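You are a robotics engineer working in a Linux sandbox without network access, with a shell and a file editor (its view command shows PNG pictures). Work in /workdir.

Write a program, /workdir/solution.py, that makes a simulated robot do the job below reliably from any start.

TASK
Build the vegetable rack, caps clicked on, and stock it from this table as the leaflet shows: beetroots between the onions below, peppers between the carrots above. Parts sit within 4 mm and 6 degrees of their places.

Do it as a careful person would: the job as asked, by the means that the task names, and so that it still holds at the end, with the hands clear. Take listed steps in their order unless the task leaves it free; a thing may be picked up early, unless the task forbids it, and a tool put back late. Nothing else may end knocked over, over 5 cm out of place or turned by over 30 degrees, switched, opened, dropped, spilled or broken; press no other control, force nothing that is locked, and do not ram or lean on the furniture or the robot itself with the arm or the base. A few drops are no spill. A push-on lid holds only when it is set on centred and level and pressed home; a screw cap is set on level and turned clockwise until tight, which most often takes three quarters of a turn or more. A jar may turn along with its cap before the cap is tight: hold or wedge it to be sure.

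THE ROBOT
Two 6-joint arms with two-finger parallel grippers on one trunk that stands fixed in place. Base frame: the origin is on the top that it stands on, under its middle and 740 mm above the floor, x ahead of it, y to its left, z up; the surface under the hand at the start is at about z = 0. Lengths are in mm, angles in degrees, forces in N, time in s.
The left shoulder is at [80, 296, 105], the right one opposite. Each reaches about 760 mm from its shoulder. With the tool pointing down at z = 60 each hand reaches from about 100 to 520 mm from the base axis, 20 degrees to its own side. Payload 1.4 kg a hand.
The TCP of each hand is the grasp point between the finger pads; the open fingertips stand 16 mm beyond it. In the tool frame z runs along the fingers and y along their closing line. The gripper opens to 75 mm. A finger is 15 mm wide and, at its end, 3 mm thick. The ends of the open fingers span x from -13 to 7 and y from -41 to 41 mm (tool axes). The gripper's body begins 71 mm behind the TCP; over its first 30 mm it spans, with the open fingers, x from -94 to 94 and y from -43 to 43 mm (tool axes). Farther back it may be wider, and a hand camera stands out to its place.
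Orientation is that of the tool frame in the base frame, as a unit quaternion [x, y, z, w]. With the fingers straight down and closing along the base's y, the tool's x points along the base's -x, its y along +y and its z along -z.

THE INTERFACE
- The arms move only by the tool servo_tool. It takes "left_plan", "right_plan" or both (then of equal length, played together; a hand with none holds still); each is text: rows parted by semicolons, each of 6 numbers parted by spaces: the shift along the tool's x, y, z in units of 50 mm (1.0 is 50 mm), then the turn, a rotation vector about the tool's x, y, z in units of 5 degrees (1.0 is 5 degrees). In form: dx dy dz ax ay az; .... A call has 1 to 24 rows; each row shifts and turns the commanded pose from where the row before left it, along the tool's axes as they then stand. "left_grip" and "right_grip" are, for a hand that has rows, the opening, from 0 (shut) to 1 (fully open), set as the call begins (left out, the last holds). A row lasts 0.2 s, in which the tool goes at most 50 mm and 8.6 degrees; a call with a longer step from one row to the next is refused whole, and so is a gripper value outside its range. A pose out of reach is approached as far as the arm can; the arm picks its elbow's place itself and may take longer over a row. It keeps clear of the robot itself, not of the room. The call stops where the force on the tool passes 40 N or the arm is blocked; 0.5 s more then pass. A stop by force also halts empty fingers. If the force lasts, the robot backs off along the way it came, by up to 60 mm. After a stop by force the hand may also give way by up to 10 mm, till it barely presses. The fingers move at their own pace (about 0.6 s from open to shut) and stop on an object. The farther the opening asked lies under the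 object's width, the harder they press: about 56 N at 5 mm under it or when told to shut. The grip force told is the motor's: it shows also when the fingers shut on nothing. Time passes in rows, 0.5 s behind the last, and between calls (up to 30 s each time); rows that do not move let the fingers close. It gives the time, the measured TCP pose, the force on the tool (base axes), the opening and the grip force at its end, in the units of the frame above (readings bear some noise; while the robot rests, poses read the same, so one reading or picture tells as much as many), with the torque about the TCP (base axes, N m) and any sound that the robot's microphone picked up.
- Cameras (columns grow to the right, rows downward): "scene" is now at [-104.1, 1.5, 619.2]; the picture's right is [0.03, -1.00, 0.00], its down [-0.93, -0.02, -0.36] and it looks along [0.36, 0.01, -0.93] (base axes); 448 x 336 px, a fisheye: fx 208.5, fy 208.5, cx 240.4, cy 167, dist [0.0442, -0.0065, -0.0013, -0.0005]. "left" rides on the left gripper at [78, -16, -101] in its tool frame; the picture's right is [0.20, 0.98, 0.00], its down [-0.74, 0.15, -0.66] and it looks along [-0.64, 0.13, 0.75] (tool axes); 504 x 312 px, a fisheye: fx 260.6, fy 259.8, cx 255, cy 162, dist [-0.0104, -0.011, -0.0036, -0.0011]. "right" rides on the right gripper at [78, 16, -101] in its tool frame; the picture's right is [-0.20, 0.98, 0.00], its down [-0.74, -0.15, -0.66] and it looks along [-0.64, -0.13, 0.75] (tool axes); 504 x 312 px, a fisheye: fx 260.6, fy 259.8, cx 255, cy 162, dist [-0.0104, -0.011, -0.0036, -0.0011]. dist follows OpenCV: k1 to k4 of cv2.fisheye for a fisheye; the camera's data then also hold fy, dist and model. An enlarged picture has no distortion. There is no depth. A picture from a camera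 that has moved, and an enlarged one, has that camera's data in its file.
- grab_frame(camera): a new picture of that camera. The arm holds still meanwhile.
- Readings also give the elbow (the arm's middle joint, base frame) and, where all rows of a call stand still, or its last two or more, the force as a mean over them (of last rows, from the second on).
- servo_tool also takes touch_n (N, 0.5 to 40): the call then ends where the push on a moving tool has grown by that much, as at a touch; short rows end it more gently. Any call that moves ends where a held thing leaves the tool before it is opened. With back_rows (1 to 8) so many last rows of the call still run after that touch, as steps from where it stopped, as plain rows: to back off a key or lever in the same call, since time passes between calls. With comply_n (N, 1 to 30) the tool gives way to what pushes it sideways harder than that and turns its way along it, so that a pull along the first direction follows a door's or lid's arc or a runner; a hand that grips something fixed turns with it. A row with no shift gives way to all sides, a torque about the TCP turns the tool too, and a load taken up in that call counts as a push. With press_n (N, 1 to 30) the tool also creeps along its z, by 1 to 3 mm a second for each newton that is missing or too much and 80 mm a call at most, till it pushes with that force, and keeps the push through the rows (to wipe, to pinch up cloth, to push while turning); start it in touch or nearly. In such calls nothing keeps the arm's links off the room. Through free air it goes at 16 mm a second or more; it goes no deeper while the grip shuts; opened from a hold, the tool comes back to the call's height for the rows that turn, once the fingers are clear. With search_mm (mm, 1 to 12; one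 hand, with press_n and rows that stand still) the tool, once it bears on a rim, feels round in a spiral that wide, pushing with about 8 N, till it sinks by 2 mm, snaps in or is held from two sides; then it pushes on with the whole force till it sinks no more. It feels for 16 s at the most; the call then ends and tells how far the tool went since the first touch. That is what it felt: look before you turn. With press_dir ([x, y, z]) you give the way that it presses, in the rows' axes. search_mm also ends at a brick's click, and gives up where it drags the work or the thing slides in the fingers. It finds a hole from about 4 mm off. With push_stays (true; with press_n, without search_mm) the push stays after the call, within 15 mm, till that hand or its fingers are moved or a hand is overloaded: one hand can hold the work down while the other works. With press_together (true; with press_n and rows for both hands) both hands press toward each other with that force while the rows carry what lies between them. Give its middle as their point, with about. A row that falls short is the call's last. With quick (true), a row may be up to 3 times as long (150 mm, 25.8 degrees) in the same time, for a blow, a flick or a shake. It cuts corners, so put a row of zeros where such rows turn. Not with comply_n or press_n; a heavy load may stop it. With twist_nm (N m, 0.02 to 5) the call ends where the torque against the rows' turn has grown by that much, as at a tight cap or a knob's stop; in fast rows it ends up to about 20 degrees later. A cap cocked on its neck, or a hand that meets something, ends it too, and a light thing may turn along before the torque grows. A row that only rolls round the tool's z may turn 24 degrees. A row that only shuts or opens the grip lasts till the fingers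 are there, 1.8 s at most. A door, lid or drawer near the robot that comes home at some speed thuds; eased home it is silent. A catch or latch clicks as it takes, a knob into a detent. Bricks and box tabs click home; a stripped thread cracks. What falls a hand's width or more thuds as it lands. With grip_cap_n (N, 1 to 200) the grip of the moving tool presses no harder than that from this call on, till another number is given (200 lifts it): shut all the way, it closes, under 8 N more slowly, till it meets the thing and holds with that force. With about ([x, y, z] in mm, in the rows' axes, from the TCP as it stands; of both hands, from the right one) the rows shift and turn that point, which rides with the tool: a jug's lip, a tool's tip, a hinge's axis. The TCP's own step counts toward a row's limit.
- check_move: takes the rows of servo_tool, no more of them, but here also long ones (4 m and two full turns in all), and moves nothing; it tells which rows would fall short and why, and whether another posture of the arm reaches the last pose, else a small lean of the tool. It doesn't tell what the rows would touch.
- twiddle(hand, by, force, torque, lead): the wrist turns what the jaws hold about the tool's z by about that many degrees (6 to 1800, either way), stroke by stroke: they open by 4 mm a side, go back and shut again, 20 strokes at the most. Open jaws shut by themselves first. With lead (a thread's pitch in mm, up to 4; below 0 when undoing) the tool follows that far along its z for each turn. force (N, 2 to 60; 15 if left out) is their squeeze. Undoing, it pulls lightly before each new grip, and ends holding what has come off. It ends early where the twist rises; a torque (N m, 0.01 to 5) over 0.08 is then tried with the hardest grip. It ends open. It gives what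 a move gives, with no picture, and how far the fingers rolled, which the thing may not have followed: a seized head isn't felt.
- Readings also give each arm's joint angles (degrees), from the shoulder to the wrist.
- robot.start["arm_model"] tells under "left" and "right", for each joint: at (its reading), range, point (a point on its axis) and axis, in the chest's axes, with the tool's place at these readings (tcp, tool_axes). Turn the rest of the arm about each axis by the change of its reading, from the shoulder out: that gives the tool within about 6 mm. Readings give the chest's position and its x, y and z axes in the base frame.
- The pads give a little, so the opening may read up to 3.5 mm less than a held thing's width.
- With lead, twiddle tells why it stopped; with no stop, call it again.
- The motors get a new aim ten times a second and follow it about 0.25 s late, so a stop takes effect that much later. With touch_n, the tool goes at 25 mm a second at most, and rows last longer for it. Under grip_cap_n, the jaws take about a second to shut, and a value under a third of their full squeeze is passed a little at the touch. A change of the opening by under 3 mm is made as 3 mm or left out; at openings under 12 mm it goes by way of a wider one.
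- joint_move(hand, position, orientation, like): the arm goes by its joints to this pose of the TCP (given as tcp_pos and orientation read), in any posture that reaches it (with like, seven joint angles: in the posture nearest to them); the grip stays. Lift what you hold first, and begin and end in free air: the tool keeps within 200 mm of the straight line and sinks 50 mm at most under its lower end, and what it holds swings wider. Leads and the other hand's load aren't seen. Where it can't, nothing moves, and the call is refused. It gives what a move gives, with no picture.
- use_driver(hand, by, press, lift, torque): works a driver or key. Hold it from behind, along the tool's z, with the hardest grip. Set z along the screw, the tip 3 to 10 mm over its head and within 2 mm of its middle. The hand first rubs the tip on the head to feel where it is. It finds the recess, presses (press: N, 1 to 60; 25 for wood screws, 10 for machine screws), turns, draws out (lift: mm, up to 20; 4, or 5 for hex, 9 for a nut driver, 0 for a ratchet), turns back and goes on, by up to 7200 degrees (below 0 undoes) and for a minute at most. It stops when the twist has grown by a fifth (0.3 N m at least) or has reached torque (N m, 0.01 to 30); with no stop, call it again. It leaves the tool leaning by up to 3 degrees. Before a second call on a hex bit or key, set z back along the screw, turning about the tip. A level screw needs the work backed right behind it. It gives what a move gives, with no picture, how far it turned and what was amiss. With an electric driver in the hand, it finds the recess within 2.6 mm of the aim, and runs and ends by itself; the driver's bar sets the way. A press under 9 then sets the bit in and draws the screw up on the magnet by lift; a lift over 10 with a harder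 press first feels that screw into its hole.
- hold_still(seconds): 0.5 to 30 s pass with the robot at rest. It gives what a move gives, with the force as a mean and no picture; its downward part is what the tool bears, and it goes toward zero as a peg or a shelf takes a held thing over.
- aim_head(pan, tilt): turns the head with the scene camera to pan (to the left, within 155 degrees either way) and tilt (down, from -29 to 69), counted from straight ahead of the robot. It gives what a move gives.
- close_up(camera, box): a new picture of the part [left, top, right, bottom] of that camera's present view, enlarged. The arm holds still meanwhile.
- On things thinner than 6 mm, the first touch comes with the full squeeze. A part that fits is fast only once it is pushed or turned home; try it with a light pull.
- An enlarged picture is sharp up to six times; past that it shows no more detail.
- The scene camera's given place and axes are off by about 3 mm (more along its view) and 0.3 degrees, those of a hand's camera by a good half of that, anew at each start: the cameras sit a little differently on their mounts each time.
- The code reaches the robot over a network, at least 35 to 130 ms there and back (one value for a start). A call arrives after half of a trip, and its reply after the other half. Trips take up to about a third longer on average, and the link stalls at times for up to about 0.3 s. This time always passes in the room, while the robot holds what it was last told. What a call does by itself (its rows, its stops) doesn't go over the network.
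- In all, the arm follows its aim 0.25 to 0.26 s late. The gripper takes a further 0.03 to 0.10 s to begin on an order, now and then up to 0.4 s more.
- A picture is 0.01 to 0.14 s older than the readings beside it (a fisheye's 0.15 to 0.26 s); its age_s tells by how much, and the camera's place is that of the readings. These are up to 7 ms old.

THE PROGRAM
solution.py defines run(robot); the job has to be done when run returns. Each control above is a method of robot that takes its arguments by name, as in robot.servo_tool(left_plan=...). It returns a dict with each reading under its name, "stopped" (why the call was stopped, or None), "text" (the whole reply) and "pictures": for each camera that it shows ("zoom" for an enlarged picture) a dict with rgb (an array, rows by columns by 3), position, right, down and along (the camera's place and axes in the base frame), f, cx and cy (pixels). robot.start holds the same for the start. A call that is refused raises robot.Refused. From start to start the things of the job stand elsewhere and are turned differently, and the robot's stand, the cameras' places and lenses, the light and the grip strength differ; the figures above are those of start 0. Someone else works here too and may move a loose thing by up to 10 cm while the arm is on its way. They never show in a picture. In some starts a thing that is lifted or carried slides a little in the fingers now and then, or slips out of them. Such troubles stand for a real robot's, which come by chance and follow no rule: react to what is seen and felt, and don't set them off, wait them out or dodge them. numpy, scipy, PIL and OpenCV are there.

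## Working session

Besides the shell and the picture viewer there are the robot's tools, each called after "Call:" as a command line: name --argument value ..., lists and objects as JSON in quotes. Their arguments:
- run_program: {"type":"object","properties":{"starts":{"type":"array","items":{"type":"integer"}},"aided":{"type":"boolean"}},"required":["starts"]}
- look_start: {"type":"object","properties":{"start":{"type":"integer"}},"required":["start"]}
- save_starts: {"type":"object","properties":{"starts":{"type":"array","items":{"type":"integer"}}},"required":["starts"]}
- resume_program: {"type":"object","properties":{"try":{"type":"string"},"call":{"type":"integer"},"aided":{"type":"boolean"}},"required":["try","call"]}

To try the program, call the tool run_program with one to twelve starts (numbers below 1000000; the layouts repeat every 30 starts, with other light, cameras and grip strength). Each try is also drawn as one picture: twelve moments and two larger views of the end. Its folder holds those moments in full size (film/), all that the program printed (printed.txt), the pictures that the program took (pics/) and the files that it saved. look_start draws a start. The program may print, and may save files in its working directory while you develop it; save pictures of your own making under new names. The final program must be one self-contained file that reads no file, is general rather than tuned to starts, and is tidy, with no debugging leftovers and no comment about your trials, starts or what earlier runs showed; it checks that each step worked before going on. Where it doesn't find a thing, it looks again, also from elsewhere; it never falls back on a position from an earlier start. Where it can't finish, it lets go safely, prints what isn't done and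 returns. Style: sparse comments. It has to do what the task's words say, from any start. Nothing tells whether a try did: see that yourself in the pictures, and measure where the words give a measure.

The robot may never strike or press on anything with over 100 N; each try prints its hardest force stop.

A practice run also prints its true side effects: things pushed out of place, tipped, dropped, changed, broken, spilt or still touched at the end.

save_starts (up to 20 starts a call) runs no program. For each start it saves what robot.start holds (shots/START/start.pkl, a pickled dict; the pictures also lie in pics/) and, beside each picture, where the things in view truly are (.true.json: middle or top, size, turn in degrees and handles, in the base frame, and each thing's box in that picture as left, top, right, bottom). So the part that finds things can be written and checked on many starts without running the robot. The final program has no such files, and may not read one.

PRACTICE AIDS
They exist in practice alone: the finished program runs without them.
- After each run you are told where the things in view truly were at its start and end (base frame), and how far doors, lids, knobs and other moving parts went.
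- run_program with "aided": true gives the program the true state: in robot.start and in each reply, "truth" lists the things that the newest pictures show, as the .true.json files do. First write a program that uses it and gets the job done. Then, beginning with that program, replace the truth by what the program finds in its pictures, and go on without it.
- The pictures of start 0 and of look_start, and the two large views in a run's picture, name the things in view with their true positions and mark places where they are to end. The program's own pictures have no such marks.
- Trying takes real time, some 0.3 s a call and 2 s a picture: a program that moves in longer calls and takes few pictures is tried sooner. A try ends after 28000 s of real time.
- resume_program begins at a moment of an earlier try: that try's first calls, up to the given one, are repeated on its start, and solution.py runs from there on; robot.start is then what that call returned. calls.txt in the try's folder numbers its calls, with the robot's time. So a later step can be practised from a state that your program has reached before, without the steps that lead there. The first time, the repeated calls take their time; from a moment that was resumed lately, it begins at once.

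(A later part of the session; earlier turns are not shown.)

```bash
cd /workdir && cat build.sh && wc -l src/*.py dev/*.py && cat src/p1_geometry.py
```

```text
#!/bin/sh
# build.sh            -> final program
# build.sh dev/tN.py  -> with the development harness
cd /workdir
if [ -n "$1" ]; then cat src/p*.py dev/harness.py "$@" > solution.py; else cat src/p*.py > solution.py; fi
python3 -c "import ast;ast.parse(open('solution.py').read())" && wc -l solution.py
   112 src/p1_geometry.py
   392 src/p2_vision.py
   300 src/p3_arm.py
   336 src/p4_plan.py
   338 src/p5_table.py
   467 src/p6_job.py
    19 dev/e1.py
    38 dev/e2.py
    21 dev/e3.py
    32 dev/e4.py
    11 dev/e5.py
   143 dev/fit0.py
     2 dev/full.py
   116 dev/harness.py
    94 dev/lib0.py
    54 dev/offline.py
     5 dev/rack.py
     4 dev/resume.py
     3 dev/state.py
     5 dev/t1.py
     7 dev/t2.py
    12 dev/t3.py
    23 dev/t4.py
    23 dev/t5.py
  2557 total
"""Builds the vegetable rack and stocks it as the leaflet shows.

Lengths are in mm and angles in degrees. A pose is a 4 x 4 matrix, and a step
is a shift followed by a rotation vector, both along the world's axes.
"""
import contextlib
import copy
import itertools

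import cv2
import numpy as np
from scipy.optimize import linear_sum_assignment
from scipy.sparse.csgraph import dijkstra
from scipy.spatial.transform import Rotation

norm = np.linalg.norm


class Setback(Exception):
    """A step did not work out; the table has to be looked at again."""


# ---------------------------------------------------------------- geometry

def shift(x=0.0, y=0.0, z=0.0):
    place = np.stack(np.broadcast_arrays(x, y, z), -1)
    pose = np.tile(np.eye(4), place.shape[:-1] + (1, 1))
    pose[..., :3, 3] = place
    return pose


def turn(axis, angle):
    i, j = {"x": (1, 2), "y": (2, 0), "z": (0, 1)}[axis]
    angle = np.radians(angle)
    pose = np.tile(np.eye(4), np.shape(angle) + (1, 1))
    pose[..., i, i] = pose[..., j, j] = np.cos(angle)
    pose[..., j, i] = np.sin(angle)
    pose[..., i, j] = -np.sin(angle)
    return pose


def inv(pose):
    return np.linalg.inv(pose)


def apply(pose, points):
    return np.asarray(points) @ np.swapaxes(pose[..., :3, :3], -1, -2) + pose[..., None, :3, 3]


def unit(vectors):
    return vectors / (norm(vectors, axis=-1, keepdims=True) + 1e-12)


def stepped(pose, step):
    step = np.asarray(step, float)
    spin = Rotation.from_rotvec(step[..., 3:].reshape(-1, 3), degrees=True).as_matrix()
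    result = shift(*np.moveaxis(pose[..., :3, 3] + step[..., :3], -1, 0))
    result[..., :3, :3] = spin.reshape(step.shape[:-1] + (3, 3)) @ pose[..., :3, :3]
    return result


def step_between(a, b):
    spin = b[..., :3, :3] @ np.swapaxes(a[..., :3, :3], -1, -2)
    angles = Rotation.from_matrix(spin.reshape(-1, 3, 3)).as_rotvec(degrees=True)
    return np.concatenate([b[..., :3, 3] - a[..., :3, 3], angles.reshape(spin.shape[:-1])], -1)


def distance(a, b):
    return norm(a[..., :3, 3] - b[..., :3, 3], axis=-1)


def tilt(pose):
    return np.degrees(np.arccos(np.clip(pose[..., 2, 2], -1, 1)))


def heading(pose):
    return np.degrees(np.arctan2(pose[..., 1, 0], pose[..., 0, 0]))


def levelled(pose, height):
    return shift(pose[0, 3], pose[1, 3], height) @ turn("z", heading(pose))


def grid(*axes):
    return np.array(list(itertools.product(*axes)), float)


def span(reach, pitch):
    count = int(reach / pitch)
    return pitch * np.arange(-count, count + 1)


def spread(frame, sigmas):
    """Covariance of a step, from sigmas along and about the axes of frame."""
    gain = np.kron(np.eye(2), frame[:3, :3]) * sigmas
    return gain @ gain.T


def carried(cover, source, target):
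    """The covariance of a step of source, as it shows at target."""
    gain = np.eye(6)
    gain[:3, 3:] = np.radians(np.cross(np.eye(3), target[:3, 3] - source[:3, 3]).T)
    return gain @ cover @ gain.T


def slopes(function, at, size=0.01):
    """Derivative of a pose with respect to each of its parameters, as steps."""
    return step_between(function(at), function(at + size * np.eye(len(at)))).T / size


def ramp(value, zero, one):
    return np.clip((value - zero) / (one - zero), 0, 1)
```

```bash
cd /workdir && cat src/p2_vision.py
```

```text
# ------------------------------------------------------------------ shapes

class Shape:
    """A thing as a union of convex parts, true to rough mm; edges mislead inside a box of half size blurred."""

    def __init__(self, colour, parts, rough=0.1, blurred=(0, 0, 0)):
        self.colour, self.rough, self.blurred = colour, rough, blurred
        self.points = np.vstack(parts)
        self.cuts = np.cumsum([0] + [len(part) for part in parts])


def ring(radius, z, centre=(0, 0), count=32):
    angle = np.arange(count) * 2 * np.pi / count
    return np.c_[centre[0] + radius * np.cos(angle), centre[1] + radius * np.sin(angle), np.full(count, z)]


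def turned(profile, centre=(0, 0)):
    return np.vstack([ring(radius, z, centre) for z, radius in profile])


def ball(radius):
    angle = np.radians(np.arange(-82.5, 90, 15))
    return turned(zip(radius * np.sin(angle), radius * np.cos(angle)))


def bars(length, width, low, high, count=8):
    ends = np.linspace(-length / 2, length / 2, count + 1)
    return [grid(pair, (-width / 2, width / 2), (low, high)) for pair in zip(ends, ends[1:])]


def basket_wall(z, out):
    """Half length, half width and corner radius of a basket's wall."""
    grown = 0.099 * z + out
    return 107.5 + grown, 72.7 + grown, 10.7 + grown


def rounded_loop(a, b, radius, z):
    pieces = []
    for k, sign in enumerate(((1, 1), (-1, 1), (-1, -1), (1, -1))):
        angle = np.radians(90 * k + np.linspace(0, 90, 6))
        arc = np.multiply(sign, (a - radius, b - radius)) + radius * np.c_[np.cos(angle), np.sin(angle)]
        following = arc[-1] * ((1, -1) if k % 2 else (-1, 1))
        pieces += [arc, np.linspace(arc[-1], following, 9 if k % 2 else 13)[1:-1]]
    loop = np.vstack(pieces)
    return np.c_[loop, np.full(len(loop), z)]


def basket_shape(colour, lug_radius, lug_foot):
    half, low, high = 0.92, 14.45, 47.8
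    parts = []

    def band(loops, indices=None):
        for i in indices or range(len(loops[0])):
            parts.append(np.array([loop[j] for loop in loops for j in (i - 1, i)]))

    def wall(z, out):
        return rounded_loop(*basket_wall(z, out), z)

    parts.append(np.vstack([wall(0, 0), wall(3, 0)]))
    band([wall(0, 0), wall(0, -2 * half), wall(low, half), wall(low, -half)])
    band([wall(z, out) for z in (high, 59.8) for out in (-half, half)])
    band([rounded_loop(114.8 + x, 79.9 + x, 18 + x, 59.8 + y) for x, y, _ in ring(2.1, 0, count=12)])
    slots = ((15, 12.55, 6.28), (10, 11.83, 5.7))
    for side in range(4):
        (count, pitch, width), other = slots[side % 2], slots[1 - side % 2]
        first = (1 - count) / 2 * pitch - width / 2
        faces = []
        for z, out in itertools.product((low, high), (-half, half)):
            a, b, radius = basket_wall(z, out)
            a, b = (b, a) if side % 2 else (a, b)
            angle = np.radians(np.linspace(180, 90, 4))
            line = [(-a, (other[0] - 1) / 2 * other[1] + other[2] / 2)]
            line += list(np.c_[radius - a + radius * np.cos(angle), b - radius + radius * np.sin(angle)])
            line += [(first + k * pitch + e, b) for k in range(count) for e in (0, width)]
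            faces.append(apply(turn("z", 90 * side), np.c_[line, np.full(len(line), z)]))
        band(faces, [*range(1, 6), *range(7, len(faces[0]), 2)])
    for x, y in LUGS:
        parts.append(turned([(lug_foot, lug_radius), (RIM, lug_radius)], (x, y)))
        parts.append(grid((x, np.sign(x) * 113), (y - 1.5, y + 1.5), (lug_foot + 2, RIM - 2)))
    return Shape(colour, parts, blurred=(112, 80, 12))


LUGS = grid((-126.5, 126.5), (-50, 50))
RIM, FLOOR, RING_FOOT = 62.0, 3.0, 43.8
POST_LENGTH, SHOULDER = 190.0, 160.0
HOLDER_PLACES, HOLDER_FLOOR = (-90, -30, 30, 90), 6.0


def basket_screens():
    """A basket's floor and walls, each as a plane's normal and offset and as the corners of what it hides."""
    screens = [((0, 0, 1), 0, rounded_loop(*basket_wall(0, 1), 0))]
    for side in range(4):
        (a, b), (c, d) = (basket_wall(z, out)[:2][::1 - 2 * (side % 2)] for z, out in ((0, 1), (RIM, 3)))
        corners = np.vstack([grid((-a, a), (b, b - 3), [0]), grid((-c, c), (d, d - 6), [RIM + 1])])
        screens.append((turn("z", 90 * side)[:3, 1], d - 3, apply(turn("z", 90 * side), corners)))
    return screens


SCREENS = basket_screens()
LUG_HULLS = {kind: np.array([turned([(foot, 13), (RIM, 13)], lug) for lug in LUGS])
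             for kind, foot in (("green", 0), ("yellow", RING_FOOT))}
SHAPES = {
    "green": basket_shape("green", 11.5, 0.0),
    "yellow": basket_shape("yellow", 12.0, RING_FOOT),
    "holder": Shape("wood", bars(240, 64, 0, 5) + bars(231, 40, 0, 35.5)),
    "post": Shape("white", [turned([(z, 7.5), (z + 20, 7.5)]) for z in range(0, 160, 20)]
                  + [turned([(SHOULDER, 4.8), (186, 4.8), (POST_LENGTH, 2.4)])], 0.25),
    "cap": Shape("ruddy", [turned([(0, 10.7), (14, 10.8), (18, 10)])], 0.3),
    "onion": Shape("purple", [ball(25)], 0.8),
    "beetroot": Shape("purple", [ball(23)], 1.0),
    "pepper": Shape("pepper", [turned([(-37, 12), (-30, 19), (-12, 24), (8, 26), (18, 24), (25, 16)])], 1.2),
    "carrot": Shape("orange", [turned([(-72, 3), (-66, 6.5), (-30, 10.5), (10, 13.5), (50, 15.5), (66, 14.5),
                                       (72, 8)])], 1.0),
}


# ------------------------------------------------------------------ vision

# Limits (from 0 to 1, from 1 to 0) on magenta = log(rb / gg) and warmth = log(r / b) / 2.
COLOURS = {
    "green": {"magenta": (-9, -8, -0.8, -0.3), "warmth": (-9, -8, 0.15, 0.35)},
    "yellow": {"magenta": (-9, -8, -0.8, -0.4), "warmth": (0.3, 0.55, 8, 9), "redness": (-0.05, 0.1, 8, 9)},
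    "pepper": {"magenta": (-9, -8, -0.65, -0.4), "warmth": (0.1, 0.22, 8, 9), "redness": (-9, -8, 0.03, 0.15)},
    "orange": {"magenta": (-0.8, -0.55, 0.3, 0.6), "warmth": (0.5, 0.65, 8, 9)},
    "red": {"magenta": (0.45, 0.8, 8, 9), "warmth": (0.3, 0.5, 8, 9)},
    "ruddy": {"redness": (0.1, 0.25, 8, 9), "magenta": (-0.05, 0.15, 8, 9)},
    "purple": {"magenta": (-0.14, -0.02, 8, 9), "warmth": (0.12, 0.24, 0.62, 0.75)},
    "dusky": {"magenta": (-0.65, -0.4, 8, 9), "redness": (-0.12, 0.05, 8, 9), "warmth": (0.08, 0.2, 0.62, 0.75)},
    "wood": {"magenta": (-0.55, -0.4, 0.03, 0.15), "warmth": (0.16, 0.28, 0.62, 0.75)},
    "white": {"magenta": (-0.6, -0.35, 0.05, 0.2), "warmth": (-0.12, -0.04, 0.3, 0.4), "light": (50, 70, 998, 999)},
}
FAINT = ("white", "ruddy")  # Edges of these colours are told by contrast.
SCATTER = np.random.default_rng(0).normal(size=(2000, 6)) * np.linspace(0, 1, 2000)[:, None] ** 0.2


class Shot:
    """A picture with its camera's pose, the doubt in that pose and the robot's outline."""

    def __init__(self, picture, pose, doubt):
        self.rgb = picture["rgb"].astype(np.float32)
        self.size = np.array(self.rgb.shape[1::-1])
        self.focal = np.array([picture["f"], picture.get("fy", picture["f"])])
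        self.centre = np.array([picture["cx"], picture["cy"]]) - 0.5
        self.bend = picture["dist"] if picture.get("model") == "fisheye" else None
        self.pose, self.doubt = pose, doubt
        self.hidden = np.zeros(self.rgb.shape[:2], np.uint8)
        smooth = cv2.GaussianBlur(self.rgb, (0, 0), 0.7)
        r, g, b = np.moveaxis(np.log(smooth + 6), -1, 0)
        self.maps = {"magenta": r + b - 2 * g, "warmth": (r - b) / 2, "redness": r - g, "light": smooth.max(-1)}

    @property
    def eye(self):
        return self.pose[:3, 3]

    def colour(self, name):
        if name not in self.maps:
            self.maps[name] = np.min([np.minimum(ramp(self.maps[key], a, b), ramp(self.maps[key], d, c))
                                      for key, (a, b, c, d) in COLOURS[name].items()], 0)
        return self.maps[name]

    def pixels(self, points):
        local = (points - self.eye) @ self.pose[:3, :3]
        flat, depth = local[..., :2], local[..., 2:]
        if self.bend is None:
            return self.centre + self.focal * flat / np.maximum(depth, 1)
        radius = norm(flat, axis=-1, keepdims=True) + 1e-9
        angle = np.minimum(np.arctan2(radius, depth), 1.5)
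        angle = angle * np.polyval([*self.bend[::-1], 1], angle ** 2)
        return self.centre + self.focal * flat * angle / radius

    def sample(self, image, pixels, how=cv2.INTER_LINEAR):
        flat = np.asarray(pixels, np.float32).reshape(-1, 2)
        padded = np.resize(flat, (len(flat) // 1024 + 1, 1024, 2))
        values = cv2.remap(image, padded, None, how, borderMode=cv2.BORDER_REPLICATE)
        return values.reshape((-1,) + image.shape[2:])[:len(flat)].reshape(pixels.shape[:-1] + image.shape[2:])

    def shows(self, pixels, border=3):
        inside = ((pixels >= border) & (pixels < self.size - 1 - border)).all(-1)
        return inside & (self.sample(self.hidden, pixels, cv2.INTER_NEAREST) == 0)

    def without(self, parts):
        """The same picture, with what the convex parts cover counted as unseen."""
        shot = copy.copy(self)
        shot.hidden = self.hidden.copy()
        for part in parts:
            front = part[(part - self.eye) @ self.pose[:3, 2] > 12]
            if len(front) > 2:
                corners = np.clip(self.pixels(front), -20000, 20000).astype(np.int32)
                cv2.fillConvexPoly(shot.hidden, cv2.convexHull(corners), 1)
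        return shot

    def tinted(self, region):
        """The same picture, allowing for the green light on purple things within a convex region."""
        shot = copy.copy(self)
        inside = self.without([region]).hidden > self.hidden
        shot.maps = {**self.maps, "purple": np.where(inside, self.colour("dusky"), self.colour("purple"))}
        return shot

    def seen_share(self, shape, pose):
        return self.shows(self.pixels(apply(pose, shape.points))).mean()

    def box(self, points, margin):
        """A square part of the picture round points, for an enlarged picture."""
        pixels = np.clip(self.pixels(points), 0, self.size)
        low, high = pixels.min(0), pixels.max(0)
        size = np.minimum(max((high - low).max() + 2 * margin, self.size[0] / 6), self.size)
        corner = np.clip((low + high - size) / 2, 0, self.size - size)
        return [int(value) for value in (*corner, *(corner + size))]

    def plan(self, name, height, area, pitch):
        """The map of that name as seen from above, at a height; also the points looked at."""
        xs, ys = (np.arange(low, high, pitch) for low, high in area)
        points = np.stack(np.broadcast_arrays(xs[:, None], ys, height), -1)
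        pixels = self.pixels(points)
        return self.sample(self.colour(name), pixels) * self.shows(pixels, 0), points

    def outline(self, shape, pose, gap=1.4, pitch=4.0):
        """Points of the shape's silhouette that have gap pixels free outside, with pixels and normals."""
        pixels = np.clip(self.pixels(apply(pose, shape.points)), -2500, 2500).astype(np.float32)
        fine = np.round((pixels * 3 + 1) * 16).astype(np.int32)
        mask = np.zeros(self.size[::-1] * 3, np.uint8)
        edges = []
        for first, last in zip(shape.cuts, shape.cuts[1:]):
            hull = first + cv2.convexHull(pixels[first:last], returnPoints=False)[:, 0]
            cv2.fillConvexPoly(mask, fine[hull], 1, 8, 4)
            edges.append(np.c_[hull, np.append(hull[1:], hull[0])])
        a, b = np.vstack(edges).T
        along = pixels[b] - pixels[a]
        length = norm(along, axis=1)
        run = np.cumsum(length)
        marks = np.arange(pitch / 2, run[-1], pitch)
        k = np.searchsorted(run, marks)
        share = ((run[k] - marks) / length[k])[:, None]
        points = shape.points[a[k]] * share + shape.points[b[k]] * (1 - share)
        normals = unit(along[k, ::-1] * (1, -1))
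        spots = self.pixels(apply(pose, points))
        probes = spots[:, None] + np.r_[-1.4, np.linspace(0.6, gap, 6)][:, None] * normals[:, None]
        covered = self.sample(mask, probes * 3 + 1, cv2.INTER_NEAREST) > 0
        good = covered[:, 0] & ~covered[:, 1:].any(1) & self.shows(spots) & self.shows(probes[:, 0])
        good &= (np.abs(points) >= shape.blurred).any(1)
        return points[good], spots[good], normals[good]

    def edges(self, colour, spots, normals, reach):
        """Where the edge lies along each normal, to a fraction of a pixel, and whether it is clear."""
        offsets = np.arange(-reach - 2, reach + 2.1, 0.5)
        lines = spots[:, None] + offsets[:, None] * normals[:, None]
        inner = np.r_[np.ones(4), np.zeros(5)][None].astype(np.float32) / 4
        drop = inner - inner[:, ::-1]
        share = self.sample(self.colour(colour), lines)
        if colour in FAINT:
            contrast = norm(cv2.filter2D(self.sample(self.rgb, lines), -1, drop), axis=-1)
            strength = cv2.filter2D(share, -1, inner) * contrast / (contrast + 9)
        else:
            strength = cv2.filter2D(share, -1, drop)
        strength, offsets = strength[:, 4:-4], offsets[4:-4]
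        best = np.argmax(strength * (1 - 0.3 * np.abs(offsets) / reach), 1)
        found = spots + offsets[best, None] * normals
        near = np.arange(-2, 2.1, 0.25)
        rgb = self.sample(self.rgb, found[:, None] + near[:, None] * normals[:, None], cv2.INTER_CUBIC)
        if colour not in FAINT:
            rgb = rgb - 0.7 * rgb.mean(-1, keepdims=True)
        across = rgb[:, -3:].mean(1) - rgb[:, :3].mean(1)
        slope = np.maximum(np.einsum("ijk,ik->ij", np.diff(rgb, axis=1), across), 0) ** 2
        found = found + (slope @ (near[1:] - 0.125) / (slope.sum(1) + 1e-9))[:, None] * normals
        return found, strength[np.arange(len(best)), best] > 0.45

    def scores(self, shape, pose, candidates, depths=(1.5, 4.0)):
        """How well the silhouette fits the picture at each of the candidate poses near pose."""
        points, spots, normals = self.outline(shape, pose, gap=8, pitch=3)
        if len(points) < 12:
            return np.zeros(len(candidates))
        keep = np.linspace(0, len(points) - 1, min(len(points), 90)).astype(int)
        points, normals = points[keep], normals[keep]
        zoom = self.focal[0] / distance(self.pose, pose)
        spots = self.pixels(apply(candidates, points))
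        image, total, count = self.colour(shape.colour), 0, 0
        for depth in depths:
            inner, outer = (spots + sign * max(depth * zoom, 1) * normals for sign in (-1, 1))
            if shape.colour in FAINT:
                contrast = norm(self.sample(self.rgb, inner) - self.sample(self.rgb, outer), axis=-1)
                value = self.sample(image, inner) * contrast / (contrast + 9)
            else:
                value = self.sample(image, inner) - 0.7 * self.sample(image, outer)
            seen = self.shows(inner) & self.shows(outer)
            for basket in {"green", "yellow"} - {shape.colour}:
                seen &= self.sample(self.colour(basket), inner) < 0.9
            total, count = total + (value * seen).sum(1), count + seen.sum(1)
        return total / np.maximum(count, 0.7 * len(depths) * len(points))

    def search(self, shape, pose, candidates, depths=(1.5, 4.0)):
        scores = self.scores(shape, pose, candidates, depths)
        return candidates[scores.argmax()], scores.max()

    def fit(self, shape, pose, cover, start=None, reaches=(6, 4, 3, 2, 2)):
        """Updates a pose and its covariance by the silhouette's edges; also tells the share that matched."""
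        prior = inv(cover)
        nudges = np.vstack([np.zeros(6), 0.01 * np.eye(6)])
        now, swell = pose if start is None else start, np.zeros(3)
        slack = max(0.6, shape.rough * self.focal[0] / distance(self.pose, pose))
        for reach in np.maximum(reaches, round(3 * slack)):
            points, spots, normals = self.outline(shape, now, gap=1.4 if reach <= 3 else 2.5 * reach)
            if len(points) < 12:
                return pose, cover, 0.0
            found, clear = self.edges(shape.colour, spots, normals, reach)
            # All edges may seem a little too far out, more so at one end: three more unknowns.
            ways = 0.6 * slack * np.c_[np.ones(len(spots)), 2 * (spots - spots.mean(0)) / np.ptp(spots, axis=0).max()].T
            for _ in range(3):
                misses = ((self.pixels(apply(stepped(now, nudges), points)) - found) * normals).sum(-1)
                rates, misses = np.vstack([(misses[1:] - misses[0]) / 0.01, ways]), misses[0] + swell @ ways
                weights = clear / (1 + (misses / max(slack, reach / 4)) ** 2)
                weights *= min(1, 60 / (weights.sum() + 1e-9)) / slack ** 2
                info = (rates * weights) @ rates.T + np.diag([0] * 6 + [1] * 3)
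                pull = rates @ (weights * misses) + np.r_[prior @ step_between(pose, now), swell]
                change = -np.linalg.solve(info + np.pad(prior, (0, 3)), pull)
                now, swell = stepped(now, change[:6]), swell + change[6:]
        matched = (clear & (np.abs(misses) < 2 * slack)).sum() / max(len(points), 30)
        info = info[:6, :6] - info[:6, 6:] @ np.linalg.solve(info[6:, 6:], info[6:, :6])
        doubt = carried(self.doubt, self.pose, now) + np.diag([shape.rough ** 2 / 4] * 3 + [0] * 3)
        blur = inv(np.eye(6) + info @ doubt)
        cover = inv(prior + blur @ info)
        return stepped(pose, cover @ blur @ (info + prior) @ step_between(pose, now)), cover, matched

    def locate(self, shape, pose, cover):
        """Searches as far as cover allows, then fits."""
        root = np.linalg.cholesky(cover + carried(self.doubt, self.pose, pose))
        start, size = pose, np.ptp(shape.points, axis=0).min()
        for scale, depth in ((1.4, min(size / 4, 8)), (0.35, 4)):
            start, _ = self.search(shape, start, stepped(start, scale * SCATTER @ root.T), (depth / 2.5, depth))
        return self.fit(shape, pose, cover, start)


def patches(share, points, closing=1):
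    """The connected patches of a plan view, each as its points."""
    kernel = cv2.getStructuringElement(cv2.MORPH_ELLIPSE, (2 * closing + 1,) * 2)
    mask = cv2.morphologyEx((share > 0.5).astype(np.uint8), cv2.MORPH_CLOSE, kernel)
    mask = cv2.morphologyEx(mask, cv2.MORPH_OPEN, np.ones((3, 3), np.uint8))
    count, labels, stats, _ = cv2.connectedComponentsWithStats(mask)
    return [points[labels == k] for k in range(1, count) if stats[k, cv2.CC_STAT_AREA] > 20]


def frame_of(patch):
    """Pose, length and width of the smallest rectangle round a patch."""
    (x, y), (length, width), angle = cv2.minAreaRect(patch[:, :2].astype(np.float32))
    if width > length:
        length, width, angle = width, length, angle + 90
    return shift(x, y, patch[0, 2]) @ turn("z", angle), length, width


# How each loose thing may rest: its pose over the surface, and the height at which it looks widest.
RESTS = {
    "onion": [(shift(z=25), 25)],
    "beetroot": [(shift(z=23), 23)],
    "pepper": [(shift(z=38), 35)],
    "carrot": [(shift(z=13.5) @ turn("y", 86), 14)],
    "cap": [(shift(), 9)],
}
RED_OF_CAP = Shape("red", [turned([(0, 10.3), (17.5, 10.4)])])


def detect(shot, kind, floor, area):
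    """Poses and scores of the things of a kind that rest at the height floor."""
    shape, found = RED_OF_CAP if kind == "cap" else SHAPES[kind], []
    size = np.ptp(shape.points, axis=0)
    for rest, middle in RESTS[kind]:
        for patch in patches(*shot.plan(shape.colour, floor + middle, area, 2), 2):
            if not 0.2 < 4 * len(patch) / (size[0] * size[2]) < 16:
                continue
            centre = shift(*patch.mean(0)[:2], floor)
            if tilt(rest) < 45:
                places = np.unique((patch[:, None, :2] + grid((-4, 4), (-4, 4))).reshape(-1, 2), axis=0)
                places = places[::len(places) // 2500 + 1]
                trials = [(centre @ rest, shift(places[:, 0], places[:, 1], floor) @ rest)]
            else:
                steps = grid(span(12, 2), span(12, 2), [0], [0], [0], span(9, 3))
                axis = np.linalg.eigh(np.cov(patch[:, :2].T))[1][:, 1]
                along = np.degrees(np.arctan2(axis[1], axis[0]))
                poses = [centre @ turn("z", along + flip) @ rest for flip in (0, 180)]
                trials = [(pose, stepped(pose, steps)) for pose in poses]
            poses = np.vstack([candidates for _, candidates in trials])
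            scores = np.concatenate([shot.scores(shape, *trial, (1.5, 4, size[0] / 4)) for trial in trials])
            while scores.max() > 0.45:
                best = scores.argmax()
                found.append((poses[best], scores[best]))
                scores[distance(poses, poses[best]) < max(size[0], 0.4 * size[2])] = 0
    return found


def purple_kind(shot, pose):
    spots = shot.pixels(pose[:3, 3] + grid(*[span(12, 6)] * 3))
    return "onion" if np.median(shot.sample(shot.maps["magenta"], spots)) > 0.25 else "beetroot"
```

```bash
cd /workdir && cat src/p3_arm.py
```

```text
# -------------------------------------------------------------------- arms

LOW = np.array([-148, -88, 2, -88, 25, -118.0])
HIGH = np.array([173, 118, 175, 88, 155, 118.0])
PARK = np.array([22, -38, 93, -2, 90, 0.0])
FRICTION = np.array([0.25, 0.55, 0.5, 0.28, 0.42, 0.4])
STIFFNESS = np.array([80, 80, 80, 10, 10, 10.0])
PLAY = np.array([0.17, 0.1, 0.1, 0.1, 0.1, 0.1])
WIDEST = 75.0

# An arm's errors: joint offsets, a step of its foot, a step of its camera, sag per N m in three joints.
USUAL_ERRORS = np.r_[np.zeros(18), 0.07, 0.07, 0.4]
ERROR_SIGMAS = np.r_[[2.2] * 6, [5] * 3, [0.4] * 3, [1.8] * 3, [0.2] * 3, 0.05, 0.05, 0.25]


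def balls(radius, *axes):
    centres = grid(*axes)
    return np.c_[centres, np.full(len(centres), radius)]


def bead_line(a, b, radius, count):
    return np.c_[np.linspace(a, b, count), np.full(count, radius)]


# The robot as groups of balls (x, y, z, radius). A finger's y counts from its pad.
FINGER = np.vstack([balls(thick / 2, xs, [thick / 2], [z]) for z, thick, xs in (
    (14.5, 3, (-5, 0, 5.5)), (8, 5.5, (-10, -3, 4)), (-1, 8.5, (-17, -7, 3)), (-12, 12, (-25, -12, 1)),
    (-24, 16, (-34, -18, -1)), (-37, 21, (-45, -24, -3.5)), (-52, 28, (-85, -59, -33, -7)))])
SPOKES = unit(grid(*[(-1, 0, 1)] * 3))
LINKS = (
    (0, bead_line((0, 0, 100), (0, 0, 264), 48, 4)),
    (1, bead_line((0, 0, 0), (50, 0, 50), 46, 2)),
    (1, bead_line((50, 0, 60), (245, 0, 60), 44, 5)),
    (2, np.array([(-40, 0, 15, 42), (0, 0, 0, 36), (0, 0, 45, 36), (0, 0, 78, 35)])),
    (3, balls(33, [-44], [0], (-108, -138))),
    (3, balls(14, (-81, -56, -31, -7), (-35, -12, 12, 35), [-74])),
)


def chain(side, angles):
    """Frames of the upper arm, forearm, wrist and tool, counted from the arm's foot."""
    a = np.moveaxis(angles, -1, 0)
    upper = turn("z", -side * a[0]) @ shift(20, 0, 105) @ turn("y", a[1])
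    fore = upper @ shift(z=264) @ turn("y", a[2] - 90)
    wrist = fore @ shift(245, 0, 60) @ turn("y", a[3]) @ shift(x=74)
    hand = wrist @ turn("z", side * (a[4] - 90)) @ turn("x", -side * a[5])
    return upper, fore, wrist, hand @ shift(166.3, 0, -44) @ turn("y", 90)


def solve(side, pose):
    """Joint angles for a tool pose counted from the arm's foot; nan out of reach."""
    hand = pose @ turn("y", -90) @ shift(-166.3, 0, 44)
    x, y, z = np.moveaxis(hand[..., :3, 3], -1, 0)
    bearing = np.degrees(np.arctan2(y, x))
    local = turn("z", -bearing) @ hand
    pitch = np.arctan2(-local[..., 2, 0], local[..., 0, 0])
    yaw = np.degrees(np.arcsin(np.clip(local[..., 1, 0], -1, 1)))
    roll = np.degrees(np.arctan2(-local[..., 1, 2], local[..., 1, 1]))
    out, up = np.hypot(x, y) - 20 - 74 * np.cos(pitch), z - 105 + 74 * np.sin(pitch)
    reach = np.hypot(out, up)
    cosine = (264 ** 2 + reach ** 2 - 245 ** 2 - 60 ** 2) / (2 * 264 * reach)
    lean = np.arctan2(out, up) - np.arccos(np.where(np.abs(cosine) < 1, cosine, np.nan))
    fore = np.arctan2(60, 245) - np.arctan2(up - 264 * np.cos(lean), out - 264 * np.sin(lean))
    lean, fore, pitch = np.degrees([lean, fore, pitch])
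    return np.stack([-side * bearing, lean, fore - lean + 90, pitch - fore, 90 + side * yaw, -side * roll], -1)


def facing(bearing, pitch, lean=0.0):
    """A tool orientation: pitch 90 points down, lean tips the fingers' closing line."""
    return turn("z", bearing) @ turn("x", lean) @ turn("y", np.add(pitch, 90))


def sag(raw, errors):
    wrist = 1.45 * np.cos(np.radians(raw[..., 1:4].sum(-1) - 90))
    elbow = wrist + 5.5 * np.cos(np.radians(raw[..., 1:3].sum(-1) - 104))
    shoulder = elbow + 8.9 * np.sin(np.radians(raw[..., 1]))
    bent = np.stack([shoulder, elbow, wrist], -1) * errors[..., 18:]
    return errors[..., :6] + bent @ np.eye(6)[1:4]


def camera_pose(picture):
    pose = shift(*picture["position"])
    pose[:3, :3] = Rotation.from_matrix(np.c_[picture["right"], picture["down"], picture["along"]]).as_matrix()
    return pose


def eased(count):
    share = np.arange(1, count + 1) / count
    return share - 0.8 * np.sin(2 * np.pi * share) / (2 * np.pi)


class Arm:
    """One arm. Raw angles are the motors' readings; all other angles and poses are true ones."""

    def __init__(self, robot, name):
        self.robot, self.name = robot, name
        self.side = 1 if name == "left" else -1
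        self.nominal_foot = shift(60, 300 * self.side)
        self.errors, self.error_cover = USUAL_ERRORS, np.diag(ERROR_SIGMAS ** 2)
        self.views, self.outings = [], 0
        self.held = self.grip = self.refuge = None
        self.clicks, self.lags = 0, np.array([-FRICTION, FRICTION])
        self.aim = self.read(robot.start)
        self.adrift = True
        picture = robot.start["pictures"][name]
        self.mount, self.lens = inv(self.aim) @ camera_pose(picture), Shot(picture, None, None)
        stalk = bead_line((-15, 0, -115), self.mount[:3, 3] + (7, 0, -10), 13, 6)
        self.groups = [*LINKS, (3, stalk[:-1]), (3, np.array([[*stalk[-1, :3], 24]]))]

    def read(self, reply):
        pose = shift(*reply[self.name + "_tcp_pos"])
        pose[:3, :3] = Rotation.from_quat(reply[self.name + "_orientation"]).as_matrix()
        told = np.delete(reply[self.name + "_joint angles"], 2)
        solved = solve(self.side, inv(self.nominal_foot) @ pose)
        self.raw = np.where(np.abs(solved - told) < 1, (solved + told) / 2, told)
        self.opening = reply[self.name + "_opening"]
        self.force = np.array(reply[self.name + "_ft_force"])
        self.reply = reply
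        self.clicks += "click" in reply["text"]
        return pose

    # The model

    @property
    def foot(self):
        return stepped(self.nominal_foot, self.errors[6:12])

    @property
    def angles(self):
        return self.raw + sag(self.raw, self.errors)

    @property
    def pose(self):
        return self.pose_at(self.angles)

    def pose_at(self, angles):
        return self.foot @ chain(self.side, angles)[3]

    def angles_for(self, pose):
        return solve(self.side, inv(self.foot) @ pose)

    def raw_for(self, angles):
        return angles - sag(angles - sag(angles, self.errors), self.errors)

    def leeway(self, angles):
        raw = self.raw_for(angles)
        return np.nan_to_num(np.minimum(raw - LOW, HIGH - raw).min(-1), nan=-90)

    def camera_at(self, raw, errors):
        tool = stepped(self.nominal_foot, errors[..., 6:12]) @ chain(self.side, raw + sag(raw, errors))[3]
        return tool @ stepped(self.mount, errors[..., 12:18])

    def camera_slopes(self, raw):
        """How the errors show in the camera's pose, and what the joints' play adds to it."""
        rates = slopes(lambda errors: self.camera_at(raw, errors), self.errors)
        play = rates[:, :6] * PLAY
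        return rates, play @ play.T + np.diag([0.3, 0.3, 0.3, 0.05, 0.05, 0.05]) ** 2

    def learn(self, raw, camera, cover):
        """Refits the errors with one more camera pose that is known from a picture."""
        self.views.append((raw, camera, cover))
        for _ in range(3):
            info = np.diag(ERROR_SIGMAS ** -2.0)
            pull = info @ (USUAL_ERRORS - self.errors)
            for raw, camera, cover in self.views[-40:] + self.views[:-40][:8]:
                rates, noise = self.camera_slopes(raw)
                miss = step_between(self.camera_at(raw, self.errors), camera)
                weight = inv(noise + cover)
                if len(self.views) > 5:
                    weight /= 1 + miss @ weight @ miss / 40
                info, pull = info + rates.T @ weight @ rates, pull + rates.T @ weight @ miss
            self.error_cover = inv(info)
            self.errors = self.errors + self.error_cover @ pull

    def body(self, angles, opening):
        """The arm's groups of balls in the world."""
        frames = [self.foot @ frame for frame in chain(self.side, angles)]
        finger = FINGER + (0, opening / 2, 0, 0)
        groups = self.groups + [(3, finger), (3, finger * (1, -1, 1, 1))]
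        return [(apply(frames[k], group[:, :3]), group[:, 3]) for k, group in groups]

    def hulls(self, margin):
        return [(centres[:, None] + (radii[:, None, None] + margin) * SPOKES).reshape(-1, 3)
                for centres, radii in self.body(self.angles, self.opening)]

    # Moving

    def play(self, raws, opening=None, **options):
        """Runs through raw angles, one to a row."""
        poses = self.nominal_foot @ chain(self.side, np.asarray(raws))[3]
        if opening is not None:
            options[self.name + "_grip"] = float(np.clip(opening / WIDEST, 0, 1))
        for first in range(0, len(poses), 24):
            part = poses[first:first + 24]
            steps = step_between(np.eye(4), inv(np.concatenate([[self.aim], part[:-1]])) @ part)
            rows = ";".join(" ".join(f"{value:.5f}" for value in row) for row in steps / np.repeat([50, 5], 3))
            now = self.read(self.robot.servo_tool(**{self.name + "_plan": rows}, **options))
            self.aim = part[-1]
            if self.reply["stopped"]:
                self.aim, self.adrift = now, True
                raise Setback(self.reply["stopped"])

    def aimed(self):
        return solve(self.side, inv(self.nominal_foot) @ self.aim)

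    def anchor(self):
        """Makes the robot's aim known again; the arm has to be in free air."""
        try:
            self.read(self.robot.joint_move(hand=self.name, position=self.aim[:3, 3].tolist(),
                                            orientation=Rotation.from_matrix(self.aim[:3, :3]).as_quat().tolist()))
            self.adrift = False
        except self.robot.Refused:
            pass

    def follow(self, path, pace, **options):
        """Goes along path(share), a curve of raw angles, in rows of at most pace mm."""
        count = 2
        while True:
            raws = path(np.r_[0, eased(count)][:, None])
            if np.isnan(raws).any():
                raise Setback("out of reach")
            poses = chain(self.side, raws)[3]
            steps = step_between(poses[:-1], poses[1:])
            if max(norm(steps[:, :3], axis=1).max() / pace, norm(steps[:, 3:], axis=1).max() / 7.5) <= 1:
                break
            if count == 23:
                self.follow(lambda share: path(share / 2), pace, **options)
                return self.follow(lambda share: path(0.5 + share / 2), pace, **options)
            count += 1
        self.play(np.vstack([raws[1:], raws[-1]]), **options)

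    def swing(self, angles, pace=45, **options):
        self.lags = (self.lags + (-FRICTION, FRICTION)) / 2
        start, end = self.aimed(), self.raw_for(angles) + self.lead()
        self.follow(lambda share: start + share * (end - start), pace, **options)

    def lead(self, force=(0, 0, 0), at=None):
        """How far the joints' aims must lead so that the hand bears its load and pushes with force at a point."""
        loads = [(self.pose[:3, 3] if at is None else at, force)]
        if self.held:
            loads.append(((self.pose @ self.grip)[:3, 3], (0, 0, WEIGHTS[self.held.kind])))
        rates = slopes(self.pose_at, self.angles)
        torque = sum(np.degrees(rates[:3].T @ push) + rates[3:].T @ np.cross(point - self.pose[:3, 3], push)
                     for point, push in loads)
        return np.degrees(torque / 1000 / STIFFNESS)

    def lag(self, sense):
        """How far the joints trail their aims as they turn backward (-1) or forward (1)."""
        return self.lags[0] + (self.lags[1] - self.lags[0]) * (sense + 1) / 2

    def slide(self, pose, pace=14):
        """Moves the tool in a straight line."""
        start = self.pose
        step = step_between(start, pose)
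        before = self.aimed() - self.raw
        ends = self.angles_for(stepped(start, np.array([[0.7], [1]]) * step))
        after = self.lead() + self.lag(np.tanh((ends[1] - ends[0]) / 0.08))

        def path(share):
            return self.raw_for(self.angles_for(stepped(start, share * step))) + before + share * (after - before)

        self.follow(path, pace)

    def settle(self, pose, point=(0, 0, 0), within=1.0, tries=5):
        """Creeps up on a pose in free air, learning the lags, until a point of the tool is close enough."""
        goal = self.raw_for(self.angles_for(pose))
        for _ in range(tries):
            miss = apply(pose, [point])[0] - apply(self.pose, [point])[0]
            if norm(miss * (1, 1, 0.4)) < within:
                break
            sense = np.sign(goal - self.raw) * (np.abs(goal - self.raw) > 0.09)
            self.swing_raw(goal + self.lead() + self.lag(sense), 5)
            gains = np.where(sense == [[-1], [1]], 0.8, 0.25) * np.abs(sense)
            self.lags = np.clip(self.lags + gains * np.clip(goal - self.raw, -0.5, 0.5), -1.6, 1.6)

    def swing_raw(self, end, pace=3):
        start = self.aimed()
        self.follow(lambda share: start + share * (end - start), pace)

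    def lean(self, pose, force, point):
        """Aims at a pose and bears down on a point with a force, without pushing it sideways."""
        self.swing_raw(self.raw_for(self.angles_for(pose)) + self.lead((0, 0, -force), point), 8)

    def fingers(self, opening, **options):
        self.play([self.aimed()], opening, **options)
        self.play([self.aimed()])

    def look(self, points=None, margin=25):
        """A picture from the hand's camera, enlarged round points if there are any."""
        self.lens.pose = self.camera_at(self.raw, self.errors)
        if points is None:
            picture = self.robot.grab_frame(camera=self.name)["pictures"][self.name]
        else:
            picture = self.robot.close_up(camera=self.name, box=self.lens.box(points, margin))["pictures"]["zoom"]
        self.raw = solve(self.side, inv(self.nominal_foot) @ camera_pose(picture) @ inv(self.mount))
        rates, noise = self.camera_slopes(self.raw)
        shot = Shot(picture, self.camera_at(self.raw, self.errors), noise + rates @ self.error_cover @ rates.T)
        return shot.without(self.hulls(1.5)[-2:])
```

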